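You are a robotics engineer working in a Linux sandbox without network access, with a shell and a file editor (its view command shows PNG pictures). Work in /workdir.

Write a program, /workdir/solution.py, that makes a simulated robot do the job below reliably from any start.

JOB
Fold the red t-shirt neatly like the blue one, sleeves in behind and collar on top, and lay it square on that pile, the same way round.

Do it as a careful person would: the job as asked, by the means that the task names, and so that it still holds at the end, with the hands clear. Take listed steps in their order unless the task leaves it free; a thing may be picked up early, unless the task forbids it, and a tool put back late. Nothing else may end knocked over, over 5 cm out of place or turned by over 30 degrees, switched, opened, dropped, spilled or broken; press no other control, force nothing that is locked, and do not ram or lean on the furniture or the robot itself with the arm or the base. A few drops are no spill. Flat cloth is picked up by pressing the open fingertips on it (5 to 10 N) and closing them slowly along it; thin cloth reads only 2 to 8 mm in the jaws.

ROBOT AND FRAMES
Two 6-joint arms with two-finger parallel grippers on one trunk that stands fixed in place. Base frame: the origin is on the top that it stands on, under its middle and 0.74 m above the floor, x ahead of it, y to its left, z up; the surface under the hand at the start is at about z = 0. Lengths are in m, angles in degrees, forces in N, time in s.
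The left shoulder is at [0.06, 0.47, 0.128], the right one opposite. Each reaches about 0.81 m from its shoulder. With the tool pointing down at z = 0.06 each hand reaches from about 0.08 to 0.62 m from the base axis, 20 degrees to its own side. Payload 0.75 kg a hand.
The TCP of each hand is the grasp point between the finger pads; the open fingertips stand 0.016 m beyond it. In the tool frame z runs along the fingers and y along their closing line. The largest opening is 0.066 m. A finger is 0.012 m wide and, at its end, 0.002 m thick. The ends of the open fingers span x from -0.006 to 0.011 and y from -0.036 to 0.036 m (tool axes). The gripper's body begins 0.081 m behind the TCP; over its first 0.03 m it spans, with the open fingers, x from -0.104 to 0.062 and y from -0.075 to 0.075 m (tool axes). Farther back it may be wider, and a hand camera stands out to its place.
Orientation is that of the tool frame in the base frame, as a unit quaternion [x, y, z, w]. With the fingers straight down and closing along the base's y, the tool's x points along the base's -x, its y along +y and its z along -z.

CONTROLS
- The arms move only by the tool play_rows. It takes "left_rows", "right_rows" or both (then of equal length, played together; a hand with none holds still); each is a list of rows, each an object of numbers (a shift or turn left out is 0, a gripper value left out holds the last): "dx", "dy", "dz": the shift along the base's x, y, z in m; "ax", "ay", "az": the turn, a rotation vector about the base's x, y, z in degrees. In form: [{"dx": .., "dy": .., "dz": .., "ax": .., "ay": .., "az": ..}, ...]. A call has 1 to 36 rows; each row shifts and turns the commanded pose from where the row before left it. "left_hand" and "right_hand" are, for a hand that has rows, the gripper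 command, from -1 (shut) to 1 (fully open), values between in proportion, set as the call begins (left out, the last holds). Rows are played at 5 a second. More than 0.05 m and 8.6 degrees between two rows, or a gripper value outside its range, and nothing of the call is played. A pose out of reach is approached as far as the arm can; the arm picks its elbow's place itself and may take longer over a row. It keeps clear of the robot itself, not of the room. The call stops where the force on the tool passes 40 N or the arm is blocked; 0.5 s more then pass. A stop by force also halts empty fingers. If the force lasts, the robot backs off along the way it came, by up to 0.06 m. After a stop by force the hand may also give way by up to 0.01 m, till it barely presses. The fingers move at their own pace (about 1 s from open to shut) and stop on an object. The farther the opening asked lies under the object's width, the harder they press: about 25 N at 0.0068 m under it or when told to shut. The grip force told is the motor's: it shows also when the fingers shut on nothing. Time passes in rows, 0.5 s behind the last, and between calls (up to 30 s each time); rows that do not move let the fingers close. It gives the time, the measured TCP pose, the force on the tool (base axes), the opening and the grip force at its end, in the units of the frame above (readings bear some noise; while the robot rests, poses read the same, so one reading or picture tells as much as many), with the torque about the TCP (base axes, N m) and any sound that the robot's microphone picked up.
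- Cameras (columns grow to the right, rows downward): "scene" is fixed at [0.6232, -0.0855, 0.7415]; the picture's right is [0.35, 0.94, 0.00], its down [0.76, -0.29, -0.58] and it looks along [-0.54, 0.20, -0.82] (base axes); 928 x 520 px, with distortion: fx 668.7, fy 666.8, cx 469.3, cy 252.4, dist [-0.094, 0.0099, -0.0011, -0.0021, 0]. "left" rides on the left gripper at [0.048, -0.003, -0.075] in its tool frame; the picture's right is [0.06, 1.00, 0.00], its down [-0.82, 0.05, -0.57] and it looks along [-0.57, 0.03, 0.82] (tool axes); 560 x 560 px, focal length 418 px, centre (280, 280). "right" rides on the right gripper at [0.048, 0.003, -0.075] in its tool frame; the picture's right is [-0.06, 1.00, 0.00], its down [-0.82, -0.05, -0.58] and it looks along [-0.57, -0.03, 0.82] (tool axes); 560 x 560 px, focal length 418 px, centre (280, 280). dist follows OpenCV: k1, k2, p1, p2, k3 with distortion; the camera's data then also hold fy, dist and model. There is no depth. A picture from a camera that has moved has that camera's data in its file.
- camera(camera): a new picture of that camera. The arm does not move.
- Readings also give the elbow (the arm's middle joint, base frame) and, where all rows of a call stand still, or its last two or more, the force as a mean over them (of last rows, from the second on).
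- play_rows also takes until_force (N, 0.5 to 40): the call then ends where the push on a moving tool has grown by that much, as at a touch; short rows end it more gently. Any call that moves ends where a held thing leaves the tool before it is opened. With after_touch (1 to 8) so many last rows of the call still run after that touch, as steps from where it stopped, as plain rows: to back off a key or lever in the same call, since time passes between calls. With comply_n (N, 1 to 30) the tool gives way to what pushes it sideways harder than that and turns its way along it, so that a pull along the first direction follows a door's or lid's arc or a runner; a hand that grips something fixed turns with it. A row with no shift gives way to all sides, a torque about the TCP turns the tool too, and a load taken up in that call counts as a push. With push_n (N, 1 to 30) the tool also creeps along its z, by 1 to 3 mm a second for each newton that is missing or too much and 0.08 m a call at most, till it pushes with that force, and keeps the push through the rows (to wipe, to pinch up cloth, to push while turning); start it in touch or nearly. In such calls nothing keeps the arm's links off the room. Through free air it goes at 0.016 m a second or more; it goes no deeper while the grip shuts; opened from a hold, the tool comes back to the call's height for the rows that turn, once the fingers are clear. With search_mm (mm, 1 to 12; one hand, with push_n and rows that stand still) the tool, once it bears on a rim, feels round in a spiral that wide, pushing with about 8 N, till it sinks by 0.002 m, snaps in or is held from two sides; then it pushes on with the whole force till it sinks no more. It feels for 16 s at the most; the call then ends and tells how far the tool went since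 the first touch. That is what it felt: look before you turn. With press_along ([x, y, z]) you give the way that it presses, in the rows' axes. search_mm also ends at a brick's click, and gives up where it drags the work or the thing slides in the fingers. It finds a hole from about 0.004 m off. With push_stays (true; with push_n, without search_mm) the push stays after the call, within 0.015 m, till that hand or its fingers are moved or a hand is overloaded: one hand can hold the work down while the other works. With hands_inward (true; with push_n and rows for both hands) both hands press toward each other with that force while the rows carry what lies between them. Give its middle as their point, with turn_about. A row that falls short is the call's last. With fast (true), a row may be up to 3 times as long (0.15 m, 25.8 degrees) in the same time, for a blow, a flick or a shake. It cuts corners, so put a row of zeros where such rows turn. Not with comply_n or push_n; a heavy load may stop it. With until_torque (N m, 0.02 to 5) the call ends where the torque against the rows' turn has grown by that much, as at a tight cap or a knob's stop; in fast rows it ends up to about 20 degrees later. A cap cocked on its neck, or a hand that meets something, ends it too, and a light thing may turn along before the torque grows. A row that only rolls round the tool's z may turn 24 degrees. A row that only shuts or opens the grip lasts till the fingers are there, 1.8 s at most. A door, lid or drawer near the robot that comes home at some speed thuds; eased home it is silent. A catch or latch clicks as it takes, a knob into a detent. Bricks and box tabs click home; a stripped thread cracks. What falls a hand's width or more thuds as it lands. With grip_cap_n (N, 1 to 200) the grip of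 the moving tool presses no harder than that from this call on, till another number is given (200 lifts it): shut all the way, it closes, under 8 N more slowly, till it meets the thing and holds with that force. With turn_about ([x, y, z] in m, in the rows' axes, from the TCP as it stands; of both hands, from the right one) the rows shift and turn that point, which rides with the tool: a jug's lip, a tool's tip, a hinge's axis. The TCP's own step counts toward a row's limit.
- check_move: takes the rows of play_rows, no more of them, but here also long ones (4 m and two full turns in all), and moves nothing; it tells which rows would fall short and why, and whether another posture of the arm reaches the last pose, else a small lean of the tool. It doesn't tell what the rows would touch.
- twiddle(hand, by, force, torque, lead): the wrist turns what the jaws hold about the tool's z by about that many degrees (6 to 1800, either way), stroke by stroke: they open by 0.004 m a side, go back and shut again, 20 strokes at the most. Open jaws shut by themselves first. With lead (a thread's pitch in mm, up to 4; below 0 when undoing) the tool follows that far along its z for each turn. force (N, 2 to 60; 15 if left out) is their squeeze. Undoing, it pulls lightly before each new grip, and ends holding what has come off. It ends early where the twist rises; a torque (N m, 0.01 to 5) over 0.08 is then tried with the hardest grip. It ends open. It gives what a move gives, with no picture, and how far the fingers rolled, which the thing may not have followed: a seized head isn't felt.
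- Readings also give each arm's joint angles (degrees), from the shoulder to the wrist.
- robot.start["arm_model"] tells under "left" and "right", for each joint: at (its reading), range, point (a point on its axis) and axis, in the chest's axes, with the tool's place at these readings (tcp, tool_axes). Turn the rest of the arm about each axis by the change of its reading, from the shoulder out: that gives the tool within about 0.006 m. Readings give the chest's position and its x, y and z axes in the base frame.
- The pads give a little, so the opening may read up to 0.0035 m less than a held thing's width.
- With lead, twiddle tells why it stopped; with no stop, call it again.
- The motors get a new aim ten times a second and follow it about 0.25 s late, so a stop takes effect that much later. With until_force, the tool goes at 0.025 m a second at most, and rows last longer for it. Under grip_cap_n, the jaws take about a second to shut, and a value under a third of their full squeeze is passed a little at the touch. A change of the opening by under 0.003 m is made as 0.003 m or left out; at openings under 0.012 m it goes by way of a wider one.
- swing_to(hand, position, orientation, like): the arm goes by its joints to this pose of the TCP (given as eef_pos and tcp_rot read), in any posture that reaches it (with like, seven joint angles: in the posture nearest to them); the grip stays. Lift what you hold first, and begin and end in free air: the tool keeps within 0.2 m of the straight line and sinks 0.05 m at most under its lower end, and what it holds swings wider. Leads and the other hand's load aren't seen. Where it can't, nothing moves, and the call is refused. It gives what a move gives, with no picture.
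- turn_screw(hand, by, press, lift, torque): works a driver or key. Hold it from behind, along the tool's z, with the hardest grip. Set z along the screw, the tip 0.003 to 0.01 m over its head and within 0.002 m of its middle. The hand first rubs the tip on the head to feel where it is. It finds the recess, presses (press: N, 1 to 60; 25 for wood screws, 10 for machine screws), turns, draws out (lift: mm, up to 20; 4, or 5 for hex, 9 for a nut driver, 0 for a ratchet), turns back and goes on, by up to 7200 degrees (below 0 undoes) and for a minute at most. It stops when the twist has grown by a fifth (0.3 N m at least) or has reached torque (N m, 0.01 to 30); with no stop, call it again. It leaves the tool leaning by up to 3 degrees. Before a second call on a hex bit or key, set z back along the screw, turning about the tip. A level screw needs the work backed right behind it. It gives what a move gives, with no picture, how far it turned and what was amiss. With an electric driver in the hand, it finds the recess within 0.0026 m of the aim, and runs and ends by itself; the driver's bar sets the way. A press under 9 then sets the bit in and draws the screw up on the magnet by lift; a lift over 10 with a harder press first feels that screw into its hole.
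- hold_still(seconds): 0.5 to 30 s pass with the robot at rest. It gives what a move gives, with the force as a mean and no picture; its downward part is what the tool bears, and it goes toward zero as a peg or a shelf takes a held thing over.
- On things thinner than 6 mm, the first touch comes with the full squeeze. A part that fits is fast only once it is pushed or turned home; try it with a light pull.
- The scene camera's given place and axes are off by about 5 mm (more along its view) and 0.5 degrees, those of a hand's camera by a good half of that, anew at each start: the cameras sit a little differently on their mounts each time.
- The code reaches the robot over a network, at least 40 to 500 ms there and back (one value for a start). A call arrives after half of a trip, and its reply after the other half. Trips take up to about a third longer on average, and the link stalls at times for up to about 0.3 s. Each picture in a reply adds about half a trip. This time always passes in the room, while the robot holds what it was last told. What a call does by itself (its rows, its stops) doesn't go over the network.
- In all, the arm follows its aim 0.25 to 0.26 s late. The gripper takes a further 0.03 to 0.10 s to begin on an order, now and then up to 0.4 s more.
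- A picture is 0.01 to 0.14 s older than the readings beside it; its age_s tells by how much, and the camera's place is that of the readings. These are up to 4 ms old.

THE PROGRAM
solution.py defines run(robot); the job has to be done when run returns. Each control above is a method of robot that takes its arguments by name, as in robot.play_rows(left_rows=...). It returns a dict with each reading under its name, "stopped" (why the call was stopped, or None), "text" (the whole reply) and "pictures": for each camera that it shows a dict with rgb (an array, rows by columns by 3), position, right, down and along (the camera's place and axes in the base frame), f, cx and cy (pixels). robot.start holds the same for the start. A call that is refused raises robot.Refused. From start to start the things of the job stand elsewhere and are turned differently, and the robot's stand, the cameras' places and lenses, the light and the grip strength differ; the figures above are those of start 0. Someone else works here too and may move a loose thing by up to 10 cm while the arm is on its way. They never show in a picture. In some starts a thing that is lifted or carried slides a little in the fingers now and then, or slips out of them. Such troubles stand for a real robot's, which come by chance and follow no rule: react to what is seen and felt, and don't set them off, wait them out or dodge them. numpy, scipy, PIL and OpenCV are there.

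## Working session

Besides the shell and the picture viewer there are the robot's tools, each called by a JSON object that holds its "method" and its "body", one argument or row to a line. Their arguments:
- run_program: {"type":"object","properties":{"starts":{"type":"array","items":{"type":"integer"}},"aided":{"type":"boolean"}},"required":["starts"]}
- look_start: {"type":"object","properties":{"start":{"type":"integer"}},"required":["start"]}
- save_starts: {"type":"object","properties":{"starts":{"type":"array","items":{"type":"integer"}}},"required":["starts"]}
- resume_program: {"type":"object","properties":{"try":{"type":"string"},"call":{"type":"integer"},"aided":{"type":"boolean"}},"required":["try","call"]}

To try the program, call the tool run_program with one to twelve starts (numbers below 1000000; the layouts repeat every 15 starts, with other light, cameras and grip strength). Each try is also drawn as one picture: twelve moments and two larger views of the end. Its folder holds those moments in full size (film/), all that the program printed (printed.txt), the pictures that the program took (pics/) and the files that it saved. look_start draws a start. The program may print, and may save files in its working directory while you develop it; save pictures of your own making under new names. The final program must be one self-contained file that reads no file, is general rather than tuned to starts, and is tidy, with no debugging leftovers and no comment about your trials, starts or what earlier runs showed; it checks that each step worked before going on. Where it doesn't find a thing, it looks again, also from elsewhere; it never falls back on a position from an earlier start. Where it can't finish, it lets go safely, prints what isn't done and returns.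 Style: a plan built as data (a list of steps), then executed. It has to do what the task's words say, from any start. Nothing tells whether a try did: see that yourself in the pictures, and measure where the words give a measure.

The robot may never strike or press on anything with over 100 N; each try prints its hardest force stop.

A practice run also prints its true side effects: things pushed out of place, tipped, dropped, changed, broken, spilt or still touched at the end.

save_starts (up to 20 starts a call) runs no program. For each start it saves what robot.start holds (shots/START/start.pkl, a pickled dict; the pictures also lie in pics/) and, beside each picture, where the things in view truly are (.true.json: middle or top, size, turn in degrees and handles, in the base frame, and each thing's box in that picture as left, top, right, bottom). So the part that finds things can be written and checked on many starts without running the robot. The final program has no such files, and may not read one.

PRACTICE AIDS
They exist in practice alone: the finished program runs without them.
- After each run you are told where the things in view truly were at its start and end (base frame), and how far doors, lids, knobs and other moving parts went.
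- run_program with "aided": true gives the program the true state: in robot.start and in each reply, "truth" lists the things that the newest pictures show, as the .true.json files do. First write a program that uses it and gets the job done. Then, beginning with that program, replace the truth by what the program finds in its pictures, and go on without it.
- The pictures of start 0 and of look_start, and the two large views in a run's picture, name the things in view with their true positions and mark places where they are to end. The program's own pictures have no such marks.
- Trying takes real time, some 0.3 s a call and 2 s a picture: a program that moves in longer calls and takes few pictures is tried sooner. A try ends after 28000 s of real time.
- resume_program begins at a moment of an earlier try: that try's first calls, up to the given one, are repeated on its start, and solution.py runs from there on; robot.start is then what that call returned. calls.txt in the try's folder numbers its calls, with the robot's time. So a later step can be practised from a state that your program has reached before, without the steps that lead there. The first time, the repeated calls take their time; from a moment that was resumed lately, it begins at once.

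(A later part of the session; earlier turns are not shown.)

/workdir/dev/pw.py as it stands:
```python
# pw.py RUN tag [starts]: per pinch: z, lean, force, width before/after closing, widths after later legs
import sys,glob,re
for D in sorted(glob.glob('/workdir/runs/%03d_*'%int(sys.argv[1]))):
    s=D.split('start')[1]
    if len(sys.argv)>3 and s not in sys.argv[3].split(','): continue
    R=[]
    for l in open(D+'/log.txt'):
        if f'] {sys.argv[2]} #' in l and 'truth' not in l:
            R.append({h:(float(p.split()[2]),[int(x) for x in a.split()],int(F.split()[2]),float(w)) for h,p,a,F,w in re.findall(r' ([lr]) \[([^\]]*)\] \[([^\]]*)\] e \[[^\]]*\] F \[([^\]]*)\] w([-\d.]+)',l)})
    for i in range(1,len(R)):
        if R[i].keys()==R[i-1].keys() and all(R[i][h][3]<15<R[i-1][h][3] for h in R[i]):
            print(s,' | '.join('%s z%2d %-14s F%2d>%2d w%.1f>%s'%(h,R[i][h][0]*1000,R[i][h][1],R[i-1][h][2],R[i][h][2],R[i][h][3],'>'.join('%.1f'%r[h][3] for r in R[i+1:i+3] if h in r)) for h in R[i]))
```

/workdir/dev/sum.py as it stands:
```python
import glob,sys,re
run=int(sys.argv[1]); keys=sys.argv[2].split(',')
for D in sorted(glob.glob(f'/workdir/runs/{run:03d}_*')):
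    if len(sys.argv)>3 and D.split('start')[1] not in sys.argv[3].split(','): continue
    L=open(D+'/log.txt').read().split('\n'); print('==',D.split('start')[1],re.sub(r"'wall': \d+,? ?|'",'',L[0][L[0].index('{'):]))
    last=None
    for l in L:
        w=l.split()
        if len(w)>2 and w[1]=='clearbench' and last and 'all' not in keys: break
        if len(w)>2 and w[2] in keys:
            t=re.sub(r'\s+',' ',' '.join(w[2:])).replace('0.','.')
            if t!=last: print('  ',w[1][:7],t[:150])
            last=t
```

{"method": "run_program", "body": {
  "starts": [15,16,17,18,19,21,22,23,25,26,27,29],
  "aided": true
}}

```text
start 15: the program ran to its end; ended at 279 s after 183 calls; force stops 0; side effects: none; picture: runs/013_start15/film.png
truly, at the start (base frame, m): red merino t-shirt middle [0.375, 0.013, 0.023], its own corners (two of the hem, then the upper outer ends) [[0.284, 0.019, 0.002], [0.335, -0.057, 0.015], [0.403, -0.087, 0.011], [0.37, 0.12, 0.001]], the middle of its top edge [0.468, -0.05, 0.015], 24% lying open; folded blue t-shirt middle [0.385, -0.384, 0.03], turned -89.0 degrees; folded yellow t-shirt middle [0.391, -0.378, 0.01], turned -91.0 degrees; bare cloth beam middle [0.225, 0.408, 0.016], turned -90.0 degrees; black reed middle [0.527, 0.408, 0.047], turned -90.0 degrees
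truly, at the end (base frame, m): red merino t-shirt middle [0.385, -0.392, 0.051], its own corners (two of the hem, then the upper outer ends) [[0.459, -0.342, 0.05], [0.485, -0.482, 0.045], [0.412, -0.383, 0.045], [0.413, -0.427, 0.054]], the middle of its top edge [0.466, -0.393, 0.049], 32% lying open; folded blue t-shirt middle [0.39, -0.389, 0.03], turned -90.0 degrees; folded yellow t-shirt middle [0.395, -0.381, 0.01], turned -88.0 degrees; bare cloth beam middle [0.225, 0.408, 0.016], turned -90.0 degrees; purple spool middle [0.24, -0.565, 0.011], turned -90.0 degrees
truly, parts that move: mailer left lid wing turns from 90 (shut) to 0 (open) degrees: 0 at the start, 0 to 0 on the way, 0 at the end; mailer left back ear turns from 90 (shut) to 0 (open) degrees: 0 at the start, 0 to 0 on the way, 0 at the end; mailer left side turns from 90 (shut) to 0 (open) degrees: 0 at the start, 0 to 0 on the way, 0 at the end; mailer lid flap turns from 90 (shut) to 0 (open) degrees: 0 at the start, 0 to 0 on the way, 0 at the end; mailer lid turns from 90 (shut) to 0 (open) degrees: -0 at the start, -0 to -0 on the way, -0 at the end; mailer back wall turns from 90 (shut) to 0 (open) degrees: -0 at the start, -0 to -0 on the way, -0 at the end; mailer left front ear turns from 90 (shut) to 0 (open) degrees: -0 at the start, -0 to -0 on the way, -0 at the end; mailer right lid wing turns from 90 (shut) to 0 (open) degrees: 0 at the start, 0 to 0 on the way, 0 at the end

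start 16: the program ran to its end; ended at 280 s after 173 calls; force stops 1, the hardest at 40 N; side effects: knit pile was pushed out of place; picture: runs/013_start16/film.png
truly, at the start (base frame, m): red merino t-shirt middle [0.355, -0.129, 0.023], its own corners (two of the hem, then the upper outer ends) [[0.27, -0.161, 0.002], [0.347, -0.209, 0.015], [0.422, -0.209, 0.011], [0.306, -0.033, 0.001]], the middle of its top edge [0.466, -0.148, 0.015], 24% lying open; folded blue t-shirt middle [0.335, -0.534, 0.03], turned -89.0 degrees; folded yellow t-shirt middle [0.341, -0.528, 0.01], turned -91.0 degrees; yellow heddle shaft middle [0.302, 0.258, 0.047], turned -90.0 degrees; white raddle middle [0.337, 0.258, 0.047], turned -90.0 degrees; blue heddle shaft middle [0.372, 0.258, 0.047], turned -90.0 degrees; purple warp beam middle [0.239, 0.258, 0.016], turned -90.0 degrees; red heddle shaft middle [0.407, 0.258, 0.047], turned -90.0 degrees; bare cloth beam middle [0.175, 0.258, 0.016], turned -90.0 degrees; green heddle shaft middle [0.442, 0.258, 0.047], turned -90.0 degrees; black reed middle [0.477, 0.258, 0.047], turned -90.0 degrees
truly, at the end (base frame, m): red merino t-shirt middle [0.305, -0.142, 0.05], its own corners (two of the hem, then the upper outer ends) [[0.386, -0.132, 0.029], [0.368, -0.199, 0.035], [0.306, -0.207, 0.055], [0.324, -0.177, 0.066]], the middle of its top edge [0.391, -0.141, 0.028], 26% lying open; white raddle middle [0.337, 0.258, 0.047], turned -90.0 degrees; yellow heddle shaft middle [0.302, 0.258, 0.047], turned -90.0 degrees; blue heddle shaft middle [0.372, 0.258, 0.047], turned -90.0 degrees; red heddle shaft middle [0.407, 0.258, 0.047], turned -90.0 degrees; green heddle shaft middle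 [0.442, 0.258, 0.047], turned -90.0 degrees; black reed middle [0.477, 0.258, 0.047], turned -90.0 degrees; purple warp beam middle [0.239, 0.258, 0.016], turned -90.0 degrees; folded blue t-shirt middle [0.238, -0.144, 0.03], turned -99.0 degrees; folded yellow t-shirt middle [0.291, -0.147, 0.01], turned -92.0 degrees; bare cloth beam middle [0.175, 0.258, 0.016], turned -90.0 degrees
truly, parts that move: mailer left lid wing turns from 90 (shut) to 0 (open) degrees: 0 at the start, 0 to 0 on the way, 0 at the end; mailer left back ear turns from 90 (shut) to 0 (open) degrees: 0 at the start, 0 to 0 on the way, 0 at the end; mailer left side turns from 90 (shut) to 0 (open) degrees: 0 at the start, 0 to 0 on the way, 0 at the end; mailer lid flap turns from 90 (shut) to 0 (open) degrees: 0 at the start, 0 to 0 on the way, 0 at the end; mailer lid turns from 90 (shut) to 0 (open) degrees: -0 at the start, -0 to -0 on the way, -0 at the end
lay_on_pile the pile is not under the shirt
Stopped, as the pile is not under the shirt. Not done: lay the shirt on the pile; slide the pile back to its place.

start 17: the program ran to its end; ended at 316 s after 191 calls; force stops 0; side effects: none; picture: runs/013_start17/film.png
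truly, at the start (base frame, m): red merino t-shirt middle [0.387, -0.181, 0.023], its own corners (two of the hem, then the upper outer ends) [[0.306, -0.222, 0.002], [0.388, -0.261, 0.015], [0.462, -0.252, 0.011], [0.328, -0.091, 0.001]], the middle of its top edge [0.499, -0.187, 0.015], 24% lying open; folded blue t-shirt middle [0.385, -0.534, 0.03], turned -89.0 degrees; folded yellow t-shirt middle [0.391, -0.529, 0.01], turned -91.0 degrees; white raddle middle [0.388, 0.258, 0.047], turned -90.0 degrees; blue heddle shaft middle [0.423, 0.258, 0.047], turned -90.0 degrees; yellow heddle shaft middle [0.353, 0.258, 0.047], turned -90.0 degrees; red heddle shaft middle [0.458, 0.258, 0.047], turned -90.0 degrees; green heddle shaft middle [0.493, 0.258, 0.047], turned -90.0 degrees; black reed middle [0.528, 0.258, 0.047], turned -90.0 degrees; purple warp beam middle [0.289, 0.258, 0.016], turned -90.0 degrees; bare cloth beam middle [0.225, 0.258, 0.016], turned -90.0 degrees
truly, at the end (base frame, m): red merino t-shirt middle [0.382, -0.535, 0.053], its own corners (two of the hem, then the upper outer ends) [[0.46, -0.521, 0.05], [0.463, -0.588, 0.049], [0.385, -0.571, 0.05], [0.419, -0.57, 0.056]], the middle of its top edge [0.471, -0.569, 0.047], 27% lying open; yellow heddle shaft middle [0.353, 0.258, 0.047], turned -90.0 degrees; white raddle middle [0.388, 0.258, 0.047], turned -90.0 degrees; blue heddle shaft middle [0.423, 0.258, 0.047], turned -90.0 degrees; purple warp beam middle [0.289, 0.258, 0.016], turned -90.0 degrees; red heddle shaft middle [0.458, 0.258, 0.047], turned -90.0 degrees; bare cloth beam middle [0.225, 0.258, 0.016], turned -90.0 degrees; green heddle shaft middle [0.493, 0.258, 0.047], turned -90.0 degrees; black reed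 middle [0.528, 0.258, 0.047], turned -90.0 degrees; folded blue t-shirt middle [0.391, -0.533, 0.03], turned -92.0 degrees; folded yellow t-shirt middle [0.392, -0.529, 0.01], turned -91.0 degrees
truly, parts that move: mailer left lid wing turns from 90 (shut) to 0 (open) degrees: 0 at the start, 0 to 0 on the way, 0 at the end; mailer left back ear turns from 90 (shut) to 0 (open) degrees: 0 at the start, 0 to 0 on the way, 0 at the end; mailer left side turns from 90 (shut) to 0 (open) degrees: 0 at the start, 0 to 0 on the way, 0 at the end; mailer lid flap turns from 90 (shut) to 0 (open) degrees: 0 at the start, 0 to 0 on the way, 0 at the end; mailer lid turns from 90 (shut) to 0 (open) degrees: -0 at the start, -0 to -0 on the way, -0 at the end

start 18: the program ran to its end; ended at 301 s after 184 calls; force stops 0; side effects: none; picture: runs/013_start18/film.png
truly, at the start (base frame, m): red merino t-shirt middle [0.357, -0.229, 0.023], its own corners (two of the hem, then the upper outer ends) [[0.269, -0.251, 0.002], [0.341, -0.308, 0.015], [0.415, -0.315, 0.011], [0.319, -0.128, 0.001]], the middle of its top edge [0.465, -0.259, 0.015], 24% lying open; folded blue t-shirt middle [0.385, -0.584, 0.03], turned -89.0 degrees; folded yellow t-shirt middle [0.391, -0.579, 0.01], turned -91.0 degrees; white raddle middle [0.388, 0.208, 0.047], turned -90.0 degrees; blue heddle shaft middle [0.423, 0.208, 0.047], turned -90.0 degrees; yellow heddle shaft middle [0.353, 0.208, 0.047], turned -90.0 degrees; red heddle shaft middle [0.458, 0.208, 0.047], turned -90.0 degrees; green heddle shaft middle [0.493, 0.208, 0.047], turned -90.0 degrees; black reed middle [0.528, 0.208, 0.047], turned -90.0 degrees; purple warp beam middle [0.289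, 0.208, 0.016], turned -90.0 degrees; bare cloth beam middle [0.225, 0.208, 0.016], turned -90.0 degrees; purple spool middle [0.24, -0.765, 0.011], turned -90.0 degrees
truly, at the end (base frame, m): red merino t-shirt middle [0.38, -0.592, 0.053], its own corners (two of the hem, then the upper outer ends) [[0.457, -0.551, 0.05], [0.476, -0.616, 0.055], [0.384, -0.598, 0.046], [0.412, -0.631, 0.061]], the middle of its top edge [0.469, -0.609, 0.052], 27% lying open; yellow heddle shaft middle [0.353, 0.208, 0.047], turned -90.0 degrees; white raddle middle [0.388, 0.208, 0.047], turned -90.0 degrees; blue heddle shaft middle [0.423, 0.208, 0.047], turned -90.0 degrees; red heddle shaft middle [0.458, 0.208, 0.047], turned -90.0 degrees; purple warp beam middle [0.289, 0.208, 0.016], turned -90.0 degrees; bare cloth beam middle [0.225, 0.208, 0.016], turned -90.0 degrees; green heddle shaft middle [0.493, 0.208, 0.047], turned -90.0 degrees; black reed middle [0.528, 0.208, 0.047], turned -90.0 degrees; folded blue t-shirt middle [0.38, -0.577, 0.03], turned -89.0 degrees; folded yellow t-shirt middle [0.385, -0.574, 0.01], turned -89.0 degrees
truly, parts that move: mailer left lid wing turns from 90 (shut) to 0 (open) degrees: 0 at the start, 0 to 0 on the way, 0 at the end; mailer left back ear turns from 90 (shut) to 0 (open) degrees: 0 at the start, 0 to 0 on the way, 0 at the end; mailer left side turns from 90 (shut) to 0 (open) degrees: 0 at the start, 0 to 0 on the way, 0 at the end; mailer lid flap turns from 90 (shut) to 0 (open) degrees: 0 at the start, 0 to 0 on the way, 0 at the end; mailer lid turns from 90 (shut) to 0 (open) degrees: -0 at the start, -0 to -0 on the way, -0 at the end

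start 19: the program ran to its end; ended at 336 s after 191 calls; force stops 0; side effects: none; picture: runs/013_start19/film.png
truly, at the start (base frame, m): red merino t-shirt middle [0.413, -0.039, 0.023], its own corners (two of the hem, then the upper outer ends) [[0.322, -0.027, 0.002], [0.368, -0.106, 0.015], [0.435, -0.141, 0.011], [0.414, 0.069, 0.001]], the middle of its top edge [0.502, -0.107, 0.015], 24% lying open; folded blue t-shirt middle [0.385, -0.434, 0.03], turned -89.0 degrees; blue heddle shaft middle [0.422, 0.358, 0.047], turned -90.0 degrees; folded yellow t-shirt middle [0.391, -0.428, 0.01], turned -91.0 degrees; black reed middle [0.527, 0.358, 0.047], turned -90.0 degrees
truly, at the end (base frame, m): red merino t-shirt middle [0.387, -0.43, 0.049], its own corners (two of the hem, then the upper outer ends) [[0.466, -0.387, 0.028], [0.481, -0.454, 0.032], [0.381, -0.412, 0.046], [0.42, -0.466, 0.06]], the middle of its top edge [0.466, -0.439, 0.028], 26% lying open; folded blue t-shirt middle [0.329, -0.433, 0.03], turned -81.0 degrees; green heddle shaft middle [0.492, 0.358, 0.047], turned -90.0 degrees; folded yellow t-shirt middle [0.379, -0.421, 0.01], turned -86.0 degrees; black reed middle [0.527, 0.358, 0.047], turned -90.0 degrees
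truly, parts that move: mailer left lid wing turns from 90 (shut) to 0 (open) degrees: 0 at the start, 0 to 0 on the way, 0 at the end; mailer left back ear turns from 90 (shut) to 0 (open) degrees: 0 at the start, 0 to 0 on the way, 0 at the end; mailer left side turns from 90 (shut) to 0 (open) degrees: 0 at the start, 0 to 0 on the way, 0 at the end; mailer lid flap turns from 90 (shut) to 0 (open) degrees: 0 at the start, 0 to 0 on the way, 0 at the end; mailer lid turns from 90 (shut) to 0 (open) degrees: -0 at the start, -0 to -0 on the way, -0 at the end; mailer back wall turns from 90 (shut) to 0 (open) degrees: -0 at the start, -0 to -0 on the way, -0 at the end; mailer left front ear turns from 90 (shut) to 0 (open) degrees: -0 at the start, -0 to -0 on the way, -0 at the end; mailer right lid wing turns from 90 (shut) to 0 (open) degrees: 0 at the start, 0 to 0 on the way, 0 at the end

start 21: the program ran to its end; ended at 311 s after 196 calls; force stops 0; side effects: none; picture: runs/013_start21/film.png
truly, at the start (base frame, m): red merino t-shirt middle [0.381, 0.16, 0.023], its own corners (two of the hem, then the upper outer ends) [[0.296, 0.126, 0.002], [0.375, 0.079, 0.015], [0.45, 0.082, 0.011], [0.33, 0.254, 0.001]], the middle of its top edge [0.492, 0.144, 0.015], 24% lying open; folded blue t-shirt middle [0.385, -0.284, 0.03], turned -89.0 degrees; yellow heddle shaft middle [0.352, 0.508, 0.047], turned -90.0 degrees; white raddle middle [0.387, 0.508, 0.047], turned -90.0 degrees; blue heddle shaft middle [0.422, 0.508, 0.047], turned -90.0 degrees; folded yellow t-shirt middle [0.391, -0.278, 0.01], turned -91.0 degrees; red heddle shaft middle [0.457, 0.508, 0.047], turned -90.0 degrees; purple warp beam middle [0.289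, 0.508, 0.016], turned -90.0 degrees; green heddle shaft middle [0.492, 0.508, 0.047], turned -90.0 degrees; black reed middle [0.527, 0.508, 0.047], turned -90.0 degrees
truly, at the end (base frame, m): red merino t-shirt middle [0.322, -0.283, 0.049], its own corners (two of the hem, then the upper outer ends) [[0.422, -0.291, 0.051], [0.34, -0.365, 0.048], [0.381, -0.304, 0.054], [0.327, -0.316, 0.051]], the middle of its top edge [0.373, -0.365, 0.044], 28% lying open; folded blue t-shirt middle [0.371, -0.278, 0.03], turned -91.0 degrees; folded yellow t-shirt middle [0.372, -0.267, 0.01], turned -89.0 degrees; yellow heddle shaft middle [0.352, 0.508, 0.047], turned -90.0 degrees; purple spool middle [0.24, -0.465, 0.011], turned -90.0 degrees; white raddle middle [0.387, 0.508, 0.047], turned -90.0 degrees; blue heddle shaft middle [0.422, 0.508, 0.047], turned -90.0 degrees; red heddle shaft middle [0.457, 0.508, 0.047], turned -90.0 degrees; purple warp beam middle [0.289, 0.508, 0.016], turned -90.0 degrees; green heddle shaft middle [0.492, 0.508, 0.047], turned -90.0 degrees; blue spool middle [0.24, -0.54, 0.011], turned -90.0 degrees; black reed middle [0.527, 0.508, 0.047], turned -90.0 degrees
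truly, parts that move: mailer left lid wing turns from 90 (shut) to 0 (open) degrees: 0 at the start, 0 to 0 on the way, 0 at the end; mailer left back ear turns from 90 (shut) to 0 (open) degrees: 0 at the start, 0 to 0 on the way, 0 at the end; mailer lid flap turns from 90 (shut) to 0 (open) degrees: 0 at the start, 0 to 0 on the way, 0 at the end; mailer left side turns from 90 (shut) to 0 (open) degrees: 0 at the start, 0 to 0 on the way, 0 at the end; mailer lid turns from 90 (shut) to 0 (open) degrees: -0 at the start, -0 to -0 on the way, -0 at the end; mailer back wall turns from 90 (shut) to 0 (open) degrees: -0 at the start, -0 to -0 on the way, -0 at the end
return_pile the pile is not in its place

start 22: the program ran to its end; ended at 353 s after 207 calls; force stops 1, the hardest at 41 N; side effects: none; picture: runs/013_start22/film.png
truly, at the start (base frame, m): red merino t-shirt middle [0.387, -0.257, 0.023], its own corners (two of the hem, then the upper outer ends) [[0.296, -0.259, 0.002], [0.354, -0.33, 0.015], [0.425, -0.354, 0.011], [0.373, -0.15, 0.001]], the middle of its top edge [0.486, -0.311, 0.015], 24% lying open; white raddle middle [0.387, 0.208, 0.047], turned -90.0 degrees; blue heddle shaft middle [0.422, 0.208, 0.047], turned -90.0 degrees; yellow heddle shaft middle [0.352, 0.208, 0.047], turned -90.0 degrees; red heddle shaft middle [0.457, 0.208, 0.047], turned -90.0 degrees; green heddle shaft middle [0.492, 0.208, 0.047], turned -90.0 degrees; folded blue t-shirt middle [0.385, -0.584, 0.03], turned -89.0 degrees; black reed middle [0.527, 0.208, 0.047], turned -90.0 degrees; purple warp beam middle [0.289, 0.208, 0.016], turned -90.0 degrees; folded yellow t-shirt middle [0.391, -0.578, 0.01], turned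 -91.0 degrees; bare cloth beam middle [0.225, 0.208, 0.016], turned -90.0 degrees
truly, at the end (base frame, m): red merino t-shirt middle [0.352, -0.578, 0.053], its own corners (two of the hem, then the upper outer ends) [[0.446, -0.569, 0.054], [0.4, -0.675, 0.044], [0.381, -0.539, 0.05], [0.366, -0.636, 0.066]], the middle of its top edge [0.44, -0.608, 0.048], 27% lying open; yellow heddle shaft middle [0.352, 0.208, 0.047], turned -90.0 degrees; white raddle middle [0.387, 0.208, 0.047], turned -90.0 degrees; blue heddle shaft middle [0.422, 0.208, 0.047], turned -90.0 degrees; purple warp beam middle [0.289, 0.208, 0.016], turned -90.0 degrees; red heddle shaft middle [0.457, 0.208, 0.047], turned -90.0 degrees; bare cloth beam middle [0.225, 0.208, 0.016], turned -90.0 degrees; green heddle shaft middle [0.492, 0.208, 0.047], turned -90.0 degrees; black reed middle [0.527, 0.208, 0.047], turned -90.0 degrees; folded blue t-shirt middle [0.356, -0.568, 0.03], turned -98.0 degrees; folded yellow t-shirt middle [0.366, -0.565, 0.01], turned -98.0 degrees
truly, parts that move: mailer left lid wing turns from 90 (shut) to 0 (open) degrees: 0 at the start, 0 to 0 on the way, 0 at the end; mailer left back ear turns from 90 (shut) to 0 (open) degrees: 0 at the start, 0 to 0 on the way, 0 at the end; mailer left side turns from 90 (shut) to 0 (open) degrees: 0 at the start, 0 to 0 on the way, 0 at the end; mailer lid flap turns from 90 (shut) to 0 (open) degrees: 0 at the start, 0 to 0 on the way, 0 at the end; mailer lid turns from 90 (shut) to 0 (open) degrees: -0 at the start, -0 to -0 on the way, -0 at the end
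return_pile the pile is not in its place
return_pile the pile is not in its place
return_pile no hand gets behind the pile
Stopped, as no hand gets behind the pile. Not done: slide the pile back to its place.

start 23: the program ran to its end; ended at 379 s after 184 calls; force stops 0; side effects: none; picture: runs/013_start23/film.png
truly, at the start (base frame, m): red merino t-shirt middle [0.427, -0.202, 0.023], its own corners (two of the hem, then the upper outer ends) [[0.337, -0.213, 0.002], [0.401, -0.278, 0.015], [0.474, -0.295, 0.011], [0.402, -0.097, 0.001]], the middle of its top edge [0.531, -0.245, 0.015], 24% lying open; folded blue t-shirt middle [0.385, -0.534, 0.03], turned -89.0 degrees; folded yellow t-shirt middle [0.391, -0.528, 0.01], turned -91.0 degrees; white raddle middle [0.387, 0.258, 0.047], turned -90.0 degrees; blue heddle shaft middle [0.422, 0.258, 0.047], turned -90.0 degrees; yellow heddle shaft middle [0.352, 0.258, 0.047], turned -90.0 degrees; red heddle shaft middle [0.457, 0.258, 0.047], turned -90.0 degrees; green heddle shaft middle [0.492, 0.258, 0.047], turned -90.0 degrees; black reed middle [0.527, 0.258, 0.047], turned -90.0 degrees; purple warp beam middle [0.289, 0.258, 0.016], turned -90.0 degrees; bare cloth beam middle [0.225, 0.258, 0.016], turned -90.0 degrees
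truly, at the end (base frame, m): red merino t-shirt middle [0.379, -0.534, 0.051], its own corners (two of the hem, then the upper outer ends) [[0.469, -0.523, 0.031], [0.462, -0.588, 0.034], [0.39, -0.571, 0.049], [0.402, -0.571, 0.059]], the middle of its top edge [0.451, -0.543, 0.039], 26% lying open; yellow heddle shaft middle [0.352, 0.258, 0.047], turned -90.0 degrees; white raddle middle [0.387, 0.258, 0.047], turned -90.0 degrees; blue heddle shaft middle [0.422, 0.258, 0.047], turned -90.0 degrees; red heddle shaft middle [0.457, 0.258, 0.047], turned -90.0 degrees; purple warp beam middle [0.289, 0.258, 0.016], turned -90.0 degrees; bare cloth beam middle [0.225, 0.258, 0.016], turned -90.0 degrees; green heddle shaft middle [0.492, 0.258, 0.047], turned -90.0 degrees; black reed middle [0.527, 0.258, 0.047], turned -90.0 degrees; folded blue t-shirt middle [0.338, -0.538, 0.03], turned -90.0 degrees; folded yellow t-shirt middle [0.369, -0.529, 0.01], turned -92.0 degrees
truly, parts that move: mailer left lid wing turns from 90 (shut) to 0 (open) degrees: 0 at the start, 0 to 0 on the way, 0 at the end; mailer left back ear turns from 90 (shut) to 0 (open) degrees: 0 at the start, 0 to 0 on the way, 0 at the end; mailer left side turns from 90 (shut) to 0 (open) degrees: 0 at the start, 0 to 0 on the way, 0 at the end; mailer lid flap turns from 90 (shut) to 0 (open) degrees: 0 at the start, 0 to 0 on the way, 0 at the end; mailer lid turns from 90 (shut) to 0 (open) degrees: -0 at the start, -0 to -0 on the way, -0 at the end

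start 25: the program ran to its end; ended at 306 s after 190 calls; force stops 0; side effects: none; picture: runs/013_start25/film.png
truly, at the start (base frame, m): red merino t-shirt middle [0.402, -0.019, 0.023], its own corners (two of the hem, then the upper outer ends) [[0.316, -0.05, 0.002], [0.393, -0.099, 0.015], [0.468, -0.1, 0.011], [0.354, 0.077, 0.001]], the middle of its top edge [0.512, -0.039, 0.015], 24% lying open; folded blue t-shirt middle [0.385, -0.434, 0.03], turned -89.0 degrees; folded yellow t-shirt middle [0.391, -0.429, 0.01], turned -91.0 degrees; yellow heddle shaft middle [0.353, 0.358, 0.047], turned -90.0 degrees; white raddle middle [0.388, 0.358, 0.047], turned -90.0 degrees; blue heddle shaft middle [0.423, 0.358, 0.047], turned -90.0 degrees; red heddle shaft middle [0.458, 0.358, 0.047], turned -90.0 degrees; purple warp beam middle [0.289, 0.358, 0.016], turned -90.0 degrees; green heddle shaft middle [0.493, 0.358, 0.047], turned -90.0 degrees; bare cloth beam middle [0.225, 0.358, 0.016], turned -90.0 degrees; black reed middle [0.528, 0.358, 0.047], turned -90.0 degrees
truly, at the end (base frame, m): red merino t-shirt middle [0.358, -0.443, 0.053], its own corners (two of the hem, then the upper outer ends) [[0.46, -0.406, 0.05], [0.445, -0.484, 0.05], [0.39, -0.439, 0.046], [0.359, -0.475, 0.06]], the middle of its top edge [0.446, -0.454, 0.048], 28% lying open; yellow heddle shaft middle [0.353, 0.358, 0.047], turned -90.0 degrees; white raddle middle [0.388, 0.358, 0.047], turned -90.0 degrees; blue heddle shaft middle [0.423, 0.358, 0.047], turned -90.0 degrees; folded blue t-shirt middle [0.367, -0.433, 0.03], turned -92.0 degrees; purple warp beam middle [0.289, 0.358, 0.016], turned -90.0 degrees; red heddle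 shaft middle [0.458, 0.358, 0.047], turned -90.0 degrees; bare cloth beam middle [0.225, 0.358, 0.016], turned -90.0 degrees; folded yellow t-shirt middle [0.372, -0.43, 0.01], turned -92.0 degrees; green heddle shaft middle [0.493, 0.358, 0.047], turned -90.0 degrees; black reed middle [0.528, 0.358, 0.047], turned -90.0 degrees
truly, parts that move: mailer left lid wing turns from 90 (shut) to 0 (open) degrees: 0 at the start, 0 to 0 on the way, 0 at the end; mailer left back ear turns from 90 (shut) to 0 (open) degrees: 0 at the start, 0 to 0 on the way, 0 at the end; mailer left side turns from 90 (shut) to 0 (open) degrees: 0 at the start, 0 to 0 on the way, 0 at the end; mailer lid flap turns from 90 (shut) to 0 (open) degrees: 0 at the start, 0 to 0 on the way, 0 at the end; mailer lid turns from 90 (shut) to 0 (open) degrees: -0 at the start, -0 to -0 on the way, -0 at the end
return_pile the pile is not in its place
return_pile no hand gets behind the pile
Stopped, as no hand gets behind the pile. Not done: slide the pile back to its place.

start 26: the program ran to its end; ended at 388 s after 232 calls; force stops 0; side effects: none; picture: runs/013_start26/film.png
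truly, at the start (base frame, m): red merino t-shirt middle [0.356, 0.22, 0.023], its own corners (two of the hem, then the upper outer ends) [[0.265, 0.213, 0.002], [0.326, 0.145, 0.015], [0.398, 0.124, 0.011], [0.336, 0.325, 0.001]], the middle of its top edge [0.457, 0.171, 0.015], 24% lying open; mailer left lid wing middle [0.339, -0.536, 0.002], turned to 0.0 degrees (shut 90.0, open 0.0); blue spool middle [0.24, -0.44, 0.011], turned -90.0 degrees; mailer left back ear middle [0.252, -0.526, 0.002], turned to 0.0 degrees (shut 90.0, open 0.0); mailer lid flap middle [0.416, -0.64, 0.002], turned to 0.0 degrees (shut 90.0, open 0.0); mailer lid middle [0.337, -0.64, 0.002], turned to -0.0 degrees (shut 90.0, open 0.0); purple spool middle [0.24, -0.365, 0.011], turned -90.0 degrees; leaflet middle [0.589, -0.64, 0.133], turned -90.0 degrees; mailer back wall middle [0.253, -0.64, 0.002], turned to -0.0 degrees (shut 90.0, open 0.0); mailer left side middle [0.163, -0.526, 0.002], turned to 0.0 degrees (shut 90.0, open 0.0); folded blue t-shirt middle [0.385, -0.184, 0.03], turned -89.0 degrees; mailer right lid wing middle [0.339, -0.744, 0.002], turned to 0.0 degrees (shut 90.0, open 0.0); mailer middle [0.163, -0.64, 0.002], turned -90.0 degrees; folded yellow t-shirt middle [0.391, -0.179, 0.01], turned -91.0 degrees; yellow heddle shaft middle [0.353, 0.608, 0.047], turned -90.0 degrees; white raddle middle [0.388, 0.608, 0.047], turned -90.0 degrees
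truly, at the end (base frame, m): red merino t-shirt middle [0.346, -0.189, 0.052], its own corners (two of the hem, then the upper outer ends) [[0.442, -0.118, 0.052], [0.451, -0.233, 0.06], [0.378, -0.199, 0.046], [0.288, -0.16, 0.048]], the middle of its top edge [0.424, -0.162, 0.047], 30% lying open; folded blue t-shirt middle [0.37, -0.198, 0.03], turned -90.0 degrees; purple spool middle [0.24, -0.365, 0.011], turned -90.0 degrees; folded yellow t-shirt middle [0.378, -0.196, 0.01], turned -90.0 degrees; blue spool middle [0.24, -0.44, 0.011], turned -90.0 degrees; mailer left lid wing middle [0.339, -0.536, 0.002], turned to 0.0 degrees (shut 90.0, open 0.0); mailer left back ear middle [0.252, -0.526, 0.002], turned to 0.0 degrees (shut 90.0, open 0.0)
truly, parts that move: mailer left lid wing turns from 90 (shut) to 0 (open) degrees: 0 at the start, 0 to 0 on the way, 0 at the end; mailer left back ear turns from 90 (shut) to 0 (open) degrees: 0 at the start, 0 to 0 on the way, 0 at the end; mailer lid flap turns from 90 (shut) to 0 (open) degrees: 0 at the start, 0 to 0 on the way, 0 at the end; mailer lid turns from 90 (shut) to 0 (open) degrees: -0 at the start, -0 to -0 on the way, -0 at the end; mailer back wall turns from 90 (shut) to 0 (open) degrees: -0 at the start, -0 to -0 on the way, -0 at the end; mailer left side turns from 90 (shut) to 0 (open) degrees: 0 at the start, 0 to 0 on the way, 0 at the end; mailer right lid wing turns from 90 (shut) to 0 (open) degrees: 0 at the start, 0 to 0 on the way, 0 at the end; mailer front wall turns from 90 (shut) to 0 (open) degrees: -0 at the start, -0 to -0 on the way, -0 at the end
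slide_aside the shirt is in the pile's way
return_pile the pile is not in its place
return_pile the pile is not in its place

start 27: the program ran to its end; ended at 107 s after 68 calls; force stops 0; side effects: none; picture: runs/013_start27/film.png
truly, at the start (base frame, m): red merino t-shirt middle [0.321, 0.032, 0.023], its own corners (two of the hem, then the upper outer ends) [[0.232, 0.015, 0.002], [0.3, -0.046, 0.015], [0.374, -0.058, 0.011], [0.29, 0.135, 0.001]], the middle of its top edge [0.427, -0.006, 0.015], 24% lying open; folded blue t-shirt middle [0.385, -0.384, 0.03], turned -89.0 degrees; folded yellow t-shirt middle [0.391, -0.379, 0.01], turned -91.0 degrees; white raddle middle [0.388, 0.408, 0.047], turned -90.0 degrees; blue heddle shaft middle [0.423, 0.408, 0.047], turned -90.0 degrees; green heddle shaft middle [0.493, 0.408, 0.047], turned -90.0 degrees; black reed middle [0.528, 0.408, 0.047], turned -90.0 degrees
truly, at the end (base frame, m): red merino t-shirt middle [0.326, -0.061, 0.005], its own corners (two of the hem, then the upper outer ends) [[0.134, 0.086, 0.016], [0.132, -0.196, 0.011], [0.393, -0.234, 0.008], [0.415, 0.134, 0.008]], the middle of its top edge [0.502, -0.061, 0.002], 91% lying open; folded blue t-shirt middle [0.385, -0.384, 0.03], turned -89.0 degrees; folded yellow t-shirt middle [0.391, -0.379, 0.01], turned -91.0 degrees; purple spool middle [0.24, -0.565, 0.011], turned -90.0 degrees
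lay_flat the shirt lies askew
fold_first_side the shirt lies askew
Stopped, as the shirt lies askew. Not done: fold one side and sleeve behind; fold the other side and sleeve behind; turn the shirt lengthwise; fold the lower half behind; make room for the pile; slide the pile to where both hands reach it; lay the shirt on the pile; slide the pile back to its place.

start 29: the program ran to its end; ended at 309 s after 190 calls; force stops 0; side effects: none; picture: runs/013_start29/film.png
truly, at the start (base frame, m): red merino t-shirt middle [0.296, -0.079, 0.023], its own corners (two of the hem, then the upper outer ends) [[0.207, -0.061, 0.002], [0.247, -0.143, 0.015], [0.312, -0.182, 0.011], [0.305, 0.028, 0.001]], the middle of its top edge [0.381, -0.153, 0.015], 24% lying open; yellow heddle shaft middle [0.352, 0.308, 0.047], turned -90.0 degrees; purple warp beam middle [0.289, 0.308, 0.016], turned -90.0 degrees; white raddle middle [0.387, 0.308, 0.047], turned -90.0 degrees; bare cloth beam middle [0.225, 0.308, 0.016], turned -90.0 degrees; blue heddle shaft middle [0.422, 0.308, 0.047], turned -90.0 degrees; red heddle shaft middle [0.457, 0.308, 0.047], turned -90.0 degrees; green heddle shaft middle [0.492, 0.308, 0.047], turned -90.0 degrees; folded blue t-shirt middle [0.385, -0.484, 0.03], turned -89.0 degrees; folded yellow t-shirt middle [0.391, -0.478, 0.01], turned -91.0 degrees; black reed middle [0.527, 0.308, 0.047], turned -90.0 degrees
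truly, at the end (base frame, m): red merino t-shirt middle [0.369, -0.489, 0.054], its own corners (two of the hem, then the upper outer ends) [[0.456, -0.473, 0.05], [0.419, -0.571, 0.048], [0.423, -0.525, 0.046], [0.378, -0.547, 0.062]], the middle of its top edge [0.459, -0.513, 0.047], 26% lying open; yellow heddle shaft middle [0.352, 0.308, 0.047], turned -90.0 degrees; white raddle middle [0.387, 0.308, 0.047], turned -90.0 degrees; blue heddle shaft middle [0.422, 0.308, 0.047], turned -90.0 degrees; red heddle shaft middle [0.457, 0.308, 0.047], turned -90.0 degrees; purple warp beam middle [0.289, 0.308, 0.016], turned -90.0 degrees; bare cloth beam middle [0.225, 0.308, 0.016], turned -90.0 degrees; green heddle shaft middle [0.492, 0.308, 0.047], turned -90.0 degrees; folded blue t-shirt middle [0.365, -0.477, 0.03], turned -92.0 degrees; black reed middle [0.527, 0.308, 0.047], turned -90.0 degrees; folded yellow t-shirt middle [0.378, -0.473, 0.01], turned -92.0 degrees
truly, parts that move: mailer left lid wing turns from 90 (shut) to 0 (open) degrees: 0 at the start, 0 to 0 on the way, 0 at the end; mailer left back ear turns from 90 (shut) to 0 (open) degrees: 0 at the start, 0 to 0 on the way, 0 at the end; mailer left side turns from 90 (shut) to 0 (open) degrees: 0 at the start, 0 to 0 on the way, 0 at the end; mailer lid flap turns from 90 (shut) to 0 (open) degrees: 0 at the start, 0 to 0 on the way, 0 at the end; mailer lid turns from 90 (shut) to 0 (open) degrees: -0 at the start, -0 to -0 on the way, -0 at the end; mailer back wall turns from 90 (shut) to 0 (open) degrees: -0 at the start, -0 to -0 on the way, -0 at the end
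```

```bash
cd /workdir/dev; python3 top.py 6 290 0.15 013::foldacross@-1 013::layonpile@-1; cd ..;  python3 dev/pw.py 13 foldfirstside
```

```text
15 l z 0 [0, 0, 0]      F 8> 3 w2.7>2.5>2.5 | r z 3 [191, 28, 6]   F 7> 6 w3.8>3.6>3.6
16 l z 2 [-8, 0, -1]    F 8>10 w3.7>3.6>3.6 | r z 5 [173, 19, -2]  F 7> 7 w7.0>4.4>4.3
17 l z 5 [-5, 0, 0]     F 7> 7 w3.4>3.4>3.4 | r z 1 [185, 22, 3]   F10> 5 w4.2>3.8>3.8
18 l z 3 [-1, 1, -1]    F 9>10 w3.5>3.2>3.2 | r z 3 [184, 9, 1]    F 7> 6 w4.0>3.7>3.7
19 l z 2 [-4, 0, 0]     F11> 8 w3.4>3.2>3.2 | r z 2 [186, 28, 4]   F 5> 6 w5.0>4.8>4.8
21 l z 8 [-199, 32, -12] F 8> 5 w3.6>3.6>3.6 | r z 5 [-3, 0, 0]     F 8> 4 w3.9>3.6>3.6
22 l z 4 [-7, 0, -1]    F 7> 7 w4.7>4.2>4.2 | r z 1 [174, 4, 0]    F 9> 6 w3.9>3.7>3.7
23 l z 3 [-1, 1, -1]    F 9> 9 w4.1>4.1>4.1 | r z 6 [189, 24, 5]   F 8> 5 w4.1>4.1>4.1
25 l z 2 [-5, 0, -1]    F 8>10 w3.7>3.5>3.5 | r z 8 [185, 28, 4]   F 6> 5 w4.5>4.5>4.5
26 l z 2 [-177, 9, 0]   F 6> 4 w4.0>3.7>3.7 | r z 4 [3, 0, 1]      F 8> 8 w4.2>4.0>4.0
29 l z 3 [-3, 0, 0]     F10> 9 w3.7>3.7>3.7 | r z 3 [187, 24, 4]   F 6> 4 w3.7>3.4>3.4
```

View /workdir/pics/m.png

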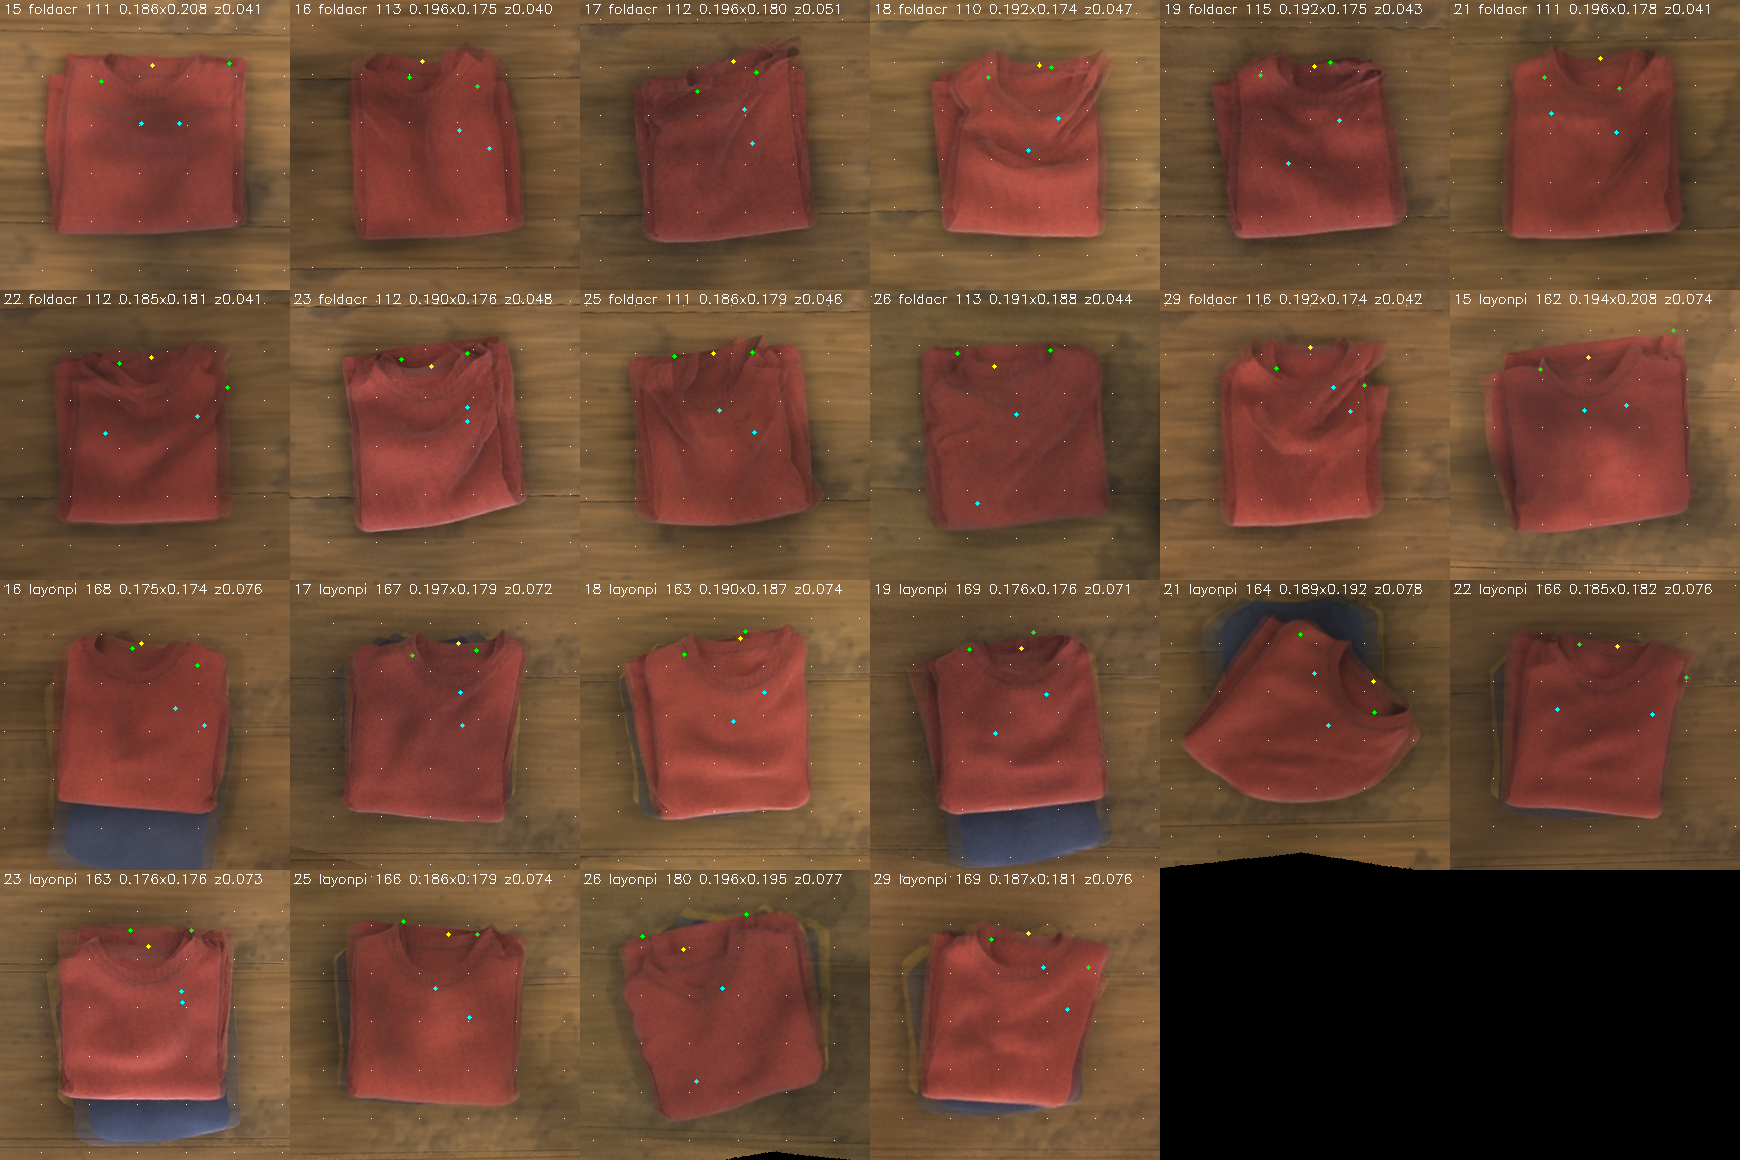

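```bash
cd /workdir
for s in 16 22; do grep -B1 -h "stopped in" runs/013_start$s/log.txt | cut -c1-230; done; for s in 21 26; do echo == $s; grep -E "layonpile (#|slabs|neat|laid)" runs/013_start$s/log.txt | grep -v truth | cut -c18-200 | tail -15; done; python3 dev/sum.py 13 side1,laid | grep -v "^==" | cut -c1-120 | paste - - | head -12
```

```text
[1558] fetchpile #142 t234 r [ 0.308 -0.263  0.003] [90  0 12] e [ 4 -2  1] F [ -7 -14  12] w65.5 
[1562] fetchpile #143 t236 r [ 0.308 -0.231  0.003] [88  0 11] e [ 10 -31   1] F [1 0 2] w66.0 stopped in row 6 (right hand): the force on the tool passed its limit at 40 N (the readings are from after the stop); the commanded pos
[1964] returnpile #183 t320 r [ 0.368 -0.407  0.005] [-90   1 -11] e [4 4 4] F [ 1 11 14] w66.0 
[1980] returnpile #184 t323 r [ 0.376 -0.456  0.004] [-89   0 -11] e [-1 24  3] F [ 0 -1  0] w65.7 stopped in row 7 (right hand): the force on the tool passed its limit at 41 N (the readings are from after the stop); the commanded
== 21
neat [0.531 0.016] 1.909 (0.228 0.247) fill 0.549
#148 t240 l [0.465 0.081 0.16 ] [-88  -1 -28] e [-6  4  0] F [-7  4 -1] w50.1 r [ 0.473 -0.042  0.156] [92 -3 28] e [-2 -6 -3] F [-8 -6 -2] w50.1 
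#149 t242 l [0.469 0.077 0.067] [-89   1 -30] e [-2  0  7] F [0 0 1] w50.1 r [ 0.478 -0.035  0.065] [92  0 30] e [2 0 5] F [0 1 2] w50.1 
#152 t243 l [0.472 0.075 0.009] [-88   2 -31] e [ 0 -1 -1] F [0 0 4] w49.8 r [ 0.476 -0.036  0.012] [92 -1 30] e [ 0 -1  2] F [1 0 2] w50.1 
#153 t244 l [0.473 0.074 0.007] [-88   2 -31] e [ 1 -1 -1] F [-2  2  9] w49.8 r [ 0.477 -0.034  0.007] [92  0 30] e [ 1  1 -5] F [1 0 5] w49.8 
#154 t246 l [0.473 0.074 0.007] [-88   2 -31] e [0 0 0] F [0 0 8] w49.8 r [ 0.478 -0.034  0.007] [92  0 31] e [ 1  1 -1] F [ 0 -2  8] w49.8 
#155 t251 l [0.477 0.075 0.007] [-88   2 -31] e [4 2 0] F [-2  2  8] w4.2 r [ 0.48  -0.033  0.007] [92  0 31] e [2 1 1] F [ 0 -1  8] w6.6 
#157 t254 l [0.37  0.058 0.12 ] [-88  19 -29] e [ -1   2 -21] F [ 3 -3  0] w3.9 r [ 0.37  -0.054  0.12 ] [92 17 31] e [ -5   1 -20] F [4 5 0] w4.8 
#159 t257 l [0.222 0.024 0.072] [-88  22 -32] e [ 0  0 15] F [ 1 -1  2] w3.9 r [ 0.226 -0.089  0.07 ] [91 20 32] e [ 1 -5 14] F [1 1 1] w4.8 
#161 t258 l [0.221 0.025 0.07 ] [-89  22 -32] e [ 0  1 -1] F [ 1 -1  2] w24.9 r [ 0.224 -0.09   0.069] [92 20 31] e [-1 -1 -1] F [0 0 1] w24.6 
#162 t260 l [0.171 0.025 0.135] [-89  22 -31] e [ -1   0 -15] F [ 0  0 -3] w24.9 r [ 0.174 -0.095  0.138] [91 20 30] e [  0  -3 -10] F [ 0  0 -3] w24.6 
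#163 t263 l [0.258 0.102 0.484] [ 81   6 -66] e [-2 -5  9] F [-4  2 -4] w66.0 r [ 0.268 -0.105  0.478] [-85   4  57] e [-1  9  5] F [-3 -2 -5] w65.7 
slabs (([ 0.31  -0.027] -88.000) ([ 0.319 -0.032] -89.000))
neat [ 0.28  -0.028] -0.409 (0.190 0.238) fill 0.649
laid [-0.03   0.001] -1.909 (0.191 0.239) collar 0.004 0.236
== 26
neat [0.543 0.058] 21.801 (0.198 0.195) fill 0.818
#164 t275 l [0.444 0.098 0.154] [-67   5 -15] e [-3  6 -6] F [-5  6 -2] w40.0 r [ 0.494 -0.049  0.156] [106  -4  32] e [-7 -5 -4] F [-9 -6 -3] w39.6 
#165 t276 l [0.452 0.092 0.067] [-68   8 -17] e [4 0 7] F [1 1 1] w40.0 r [ 0.499 -0.044  0.061] [107  -9  29] e [-3  0  1] F [-8 -6 -1] w39.6 
#168 t277 l [0.448 0.092 0.011] [-68   7 -17] e [0 0 1] F [0 0 3] w40.0 r [ 0.505 -0.04   0.016] [107  -8  29] e [3 4 6] F [1 1 3] w39.6 
#169 t279 l [0.449 0.09  0.007] [-69   7 -17] e [ 1 -2 -4] F [0 0 6] w40.0 r [ 0.506 -0.038  0.013] [107  -7  30] e [ 1  1 -3] F [3 1 7] w39.6 
#170 t280 l [0.45  0.089 0.007] [-69   8 -18] e [ 1 -1 -1] F [0 0 8] w40.0 r [ 0.507 -0.038  0.013] [108  -7  30] e [1 0 0] F [0 0 6] w39.4 
#171 t281 l [0.452 0.09  0.007] [-69   8 -18] e [2 1 1] F [0 1 8] w6.6 r [ 0.508 -0.037  0.014] [107  -7  31] e [1 1 1] F [-3 -3  8] w3.5 
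#173 t284 l [0.361 0.108 0.084] [-85  20 -14] e [ -4   0 -17] F [ 3 -4 -1] w6.6 r [ 0.377 -0.04   0.081] [90 18 30] e [ -3  -3 -20] F [ 5  5 -1] w3.3 
#175 t286 l [0.214 0.125 0.068] [-84  23 -17] e [ 0  0 12] F [ 1 -1  2] w6.6 r [ 0.229 -0.02   0.061] [90 20 32] e [ 2 -1  5] F [ 1  6 -1] w3.3 
#177 t292 l [0.214 0.125 0.067] [-84  23 -17] e [ 0  0 -2] F [1 0 1] w24.6 r [ 0.229 -0.021  0.061] [91 20 32] e [-1 -1  0] F [ 1  2 -1] w25.3 
#178 t294 l [0.163 0.123 0.135] [-85  23 -16] e [  0   3 -12] F [ 0  0 -1] w24.6 r [ 0.179 -0.027  0.133] [91 20 31] e [ 0 -1 -8] F [ 0  0 -3] w25.3 
#179 t297 l [0.29  0.12  0.478] [ 85   5 -58] e [ 1 -7  5] F [-4  1 -5] w66.0 r [ 0.228 -0.085  0.485] [-82   4  67] e [ 0  6 10] F [-3 -2 -4] w66.0 
slabs (([0.299 0.062] -84.000) ([0.311 0.059] -86.000))
neat [0.289 0.065] 18.634 (0.197 0.196) fill 0.872
laid [-0.015  0.01 ] 13.134 (0.208 0.203) collar 0.025 0.450
   foldfir side1 [ .219 -.04 ] [-1. .] .011 left .215 half .082 taper -.067	   layonpi laid [-. .005] 4.764 (.198 .204) collar -.001 .702
   foldfir side1 [ .213 -.092] [-1. -.017] .005 left .225 half .082 taper .017	   layonpi laid [ .002 -.003] -5.711 (.184 .178) collar .017 .774
   foldfir side1 [ .206 -.076] [-1. -.017] .005 left .234 half .090 taper -.017	   layonpi laid [-.007 -.001] -5.711 (.194 .188) collar -.011 .698
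   foldfir side1 [ .21 -.134] [-1. .008] .004 left .228 half .084 taper -.017	   layonpi laid [ .001 -.004] -1.909 (.189 .186) collar -.020 .744
   foldfir side1 [ .207 -.03 ] [-1. .017] .005 left .234 half .089 taper -.017	   layonpi laid [-.005 .005] -.955 (.178 .178) collar -.017 .702
   foldfir side1 [.214 .03 ] [-1. .] .003 left .225 half .083 taper -.033	   layonpi laid [-.03 .001] -1.909 (.191 .239) collar .004 .236
   foldfir side1 [ .218 -.125] [-1. .] .004 left .221 half .076 taper -.067	   layonpi laid [-.004 -.009] -5.711 (.191 .183) collar .001 .748
   foldfir side1 [ .21 -.06] [-1. -.008] .004 left .231 half .084 taper -.033	   layonpi laid [-.005 -. ] -.955 (.178 .177) collar .006 .752
   foldfir side1 [ .218 -.044] [-1. .017] .003 left .234 half .092 taper .050	   layonpi laid [ . -.005] -1.909 (.191 .181) collar .002 .777
   foldfir side1 [.221 .103] [-1. -.017] .003 left .240 half .099 taper -.017	   layonpi laid [-.015 .01 ] 13.134 (.208 .203) collar .025 .450
   foldfir side1 [ .214 -.031] [-1. .] .003 left .222 half .077 taper -.033	   layonpi laid [-. -.015] -1.909 (.190 .192) collar -.004 .594
```

```bash
cd /workdir/dev; python3 top.py 7 250 0.22 '013:21,26:layonpile,~scene_layonpile@*' 013:27:spread,layflat@* 013:15,17,18,29:foldfirstside@-1,foldsecondside@-1,turnlengthwise@-1 013:22,25,23,19,16:turnlengthwise@-1
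```

```text
(no output)
```

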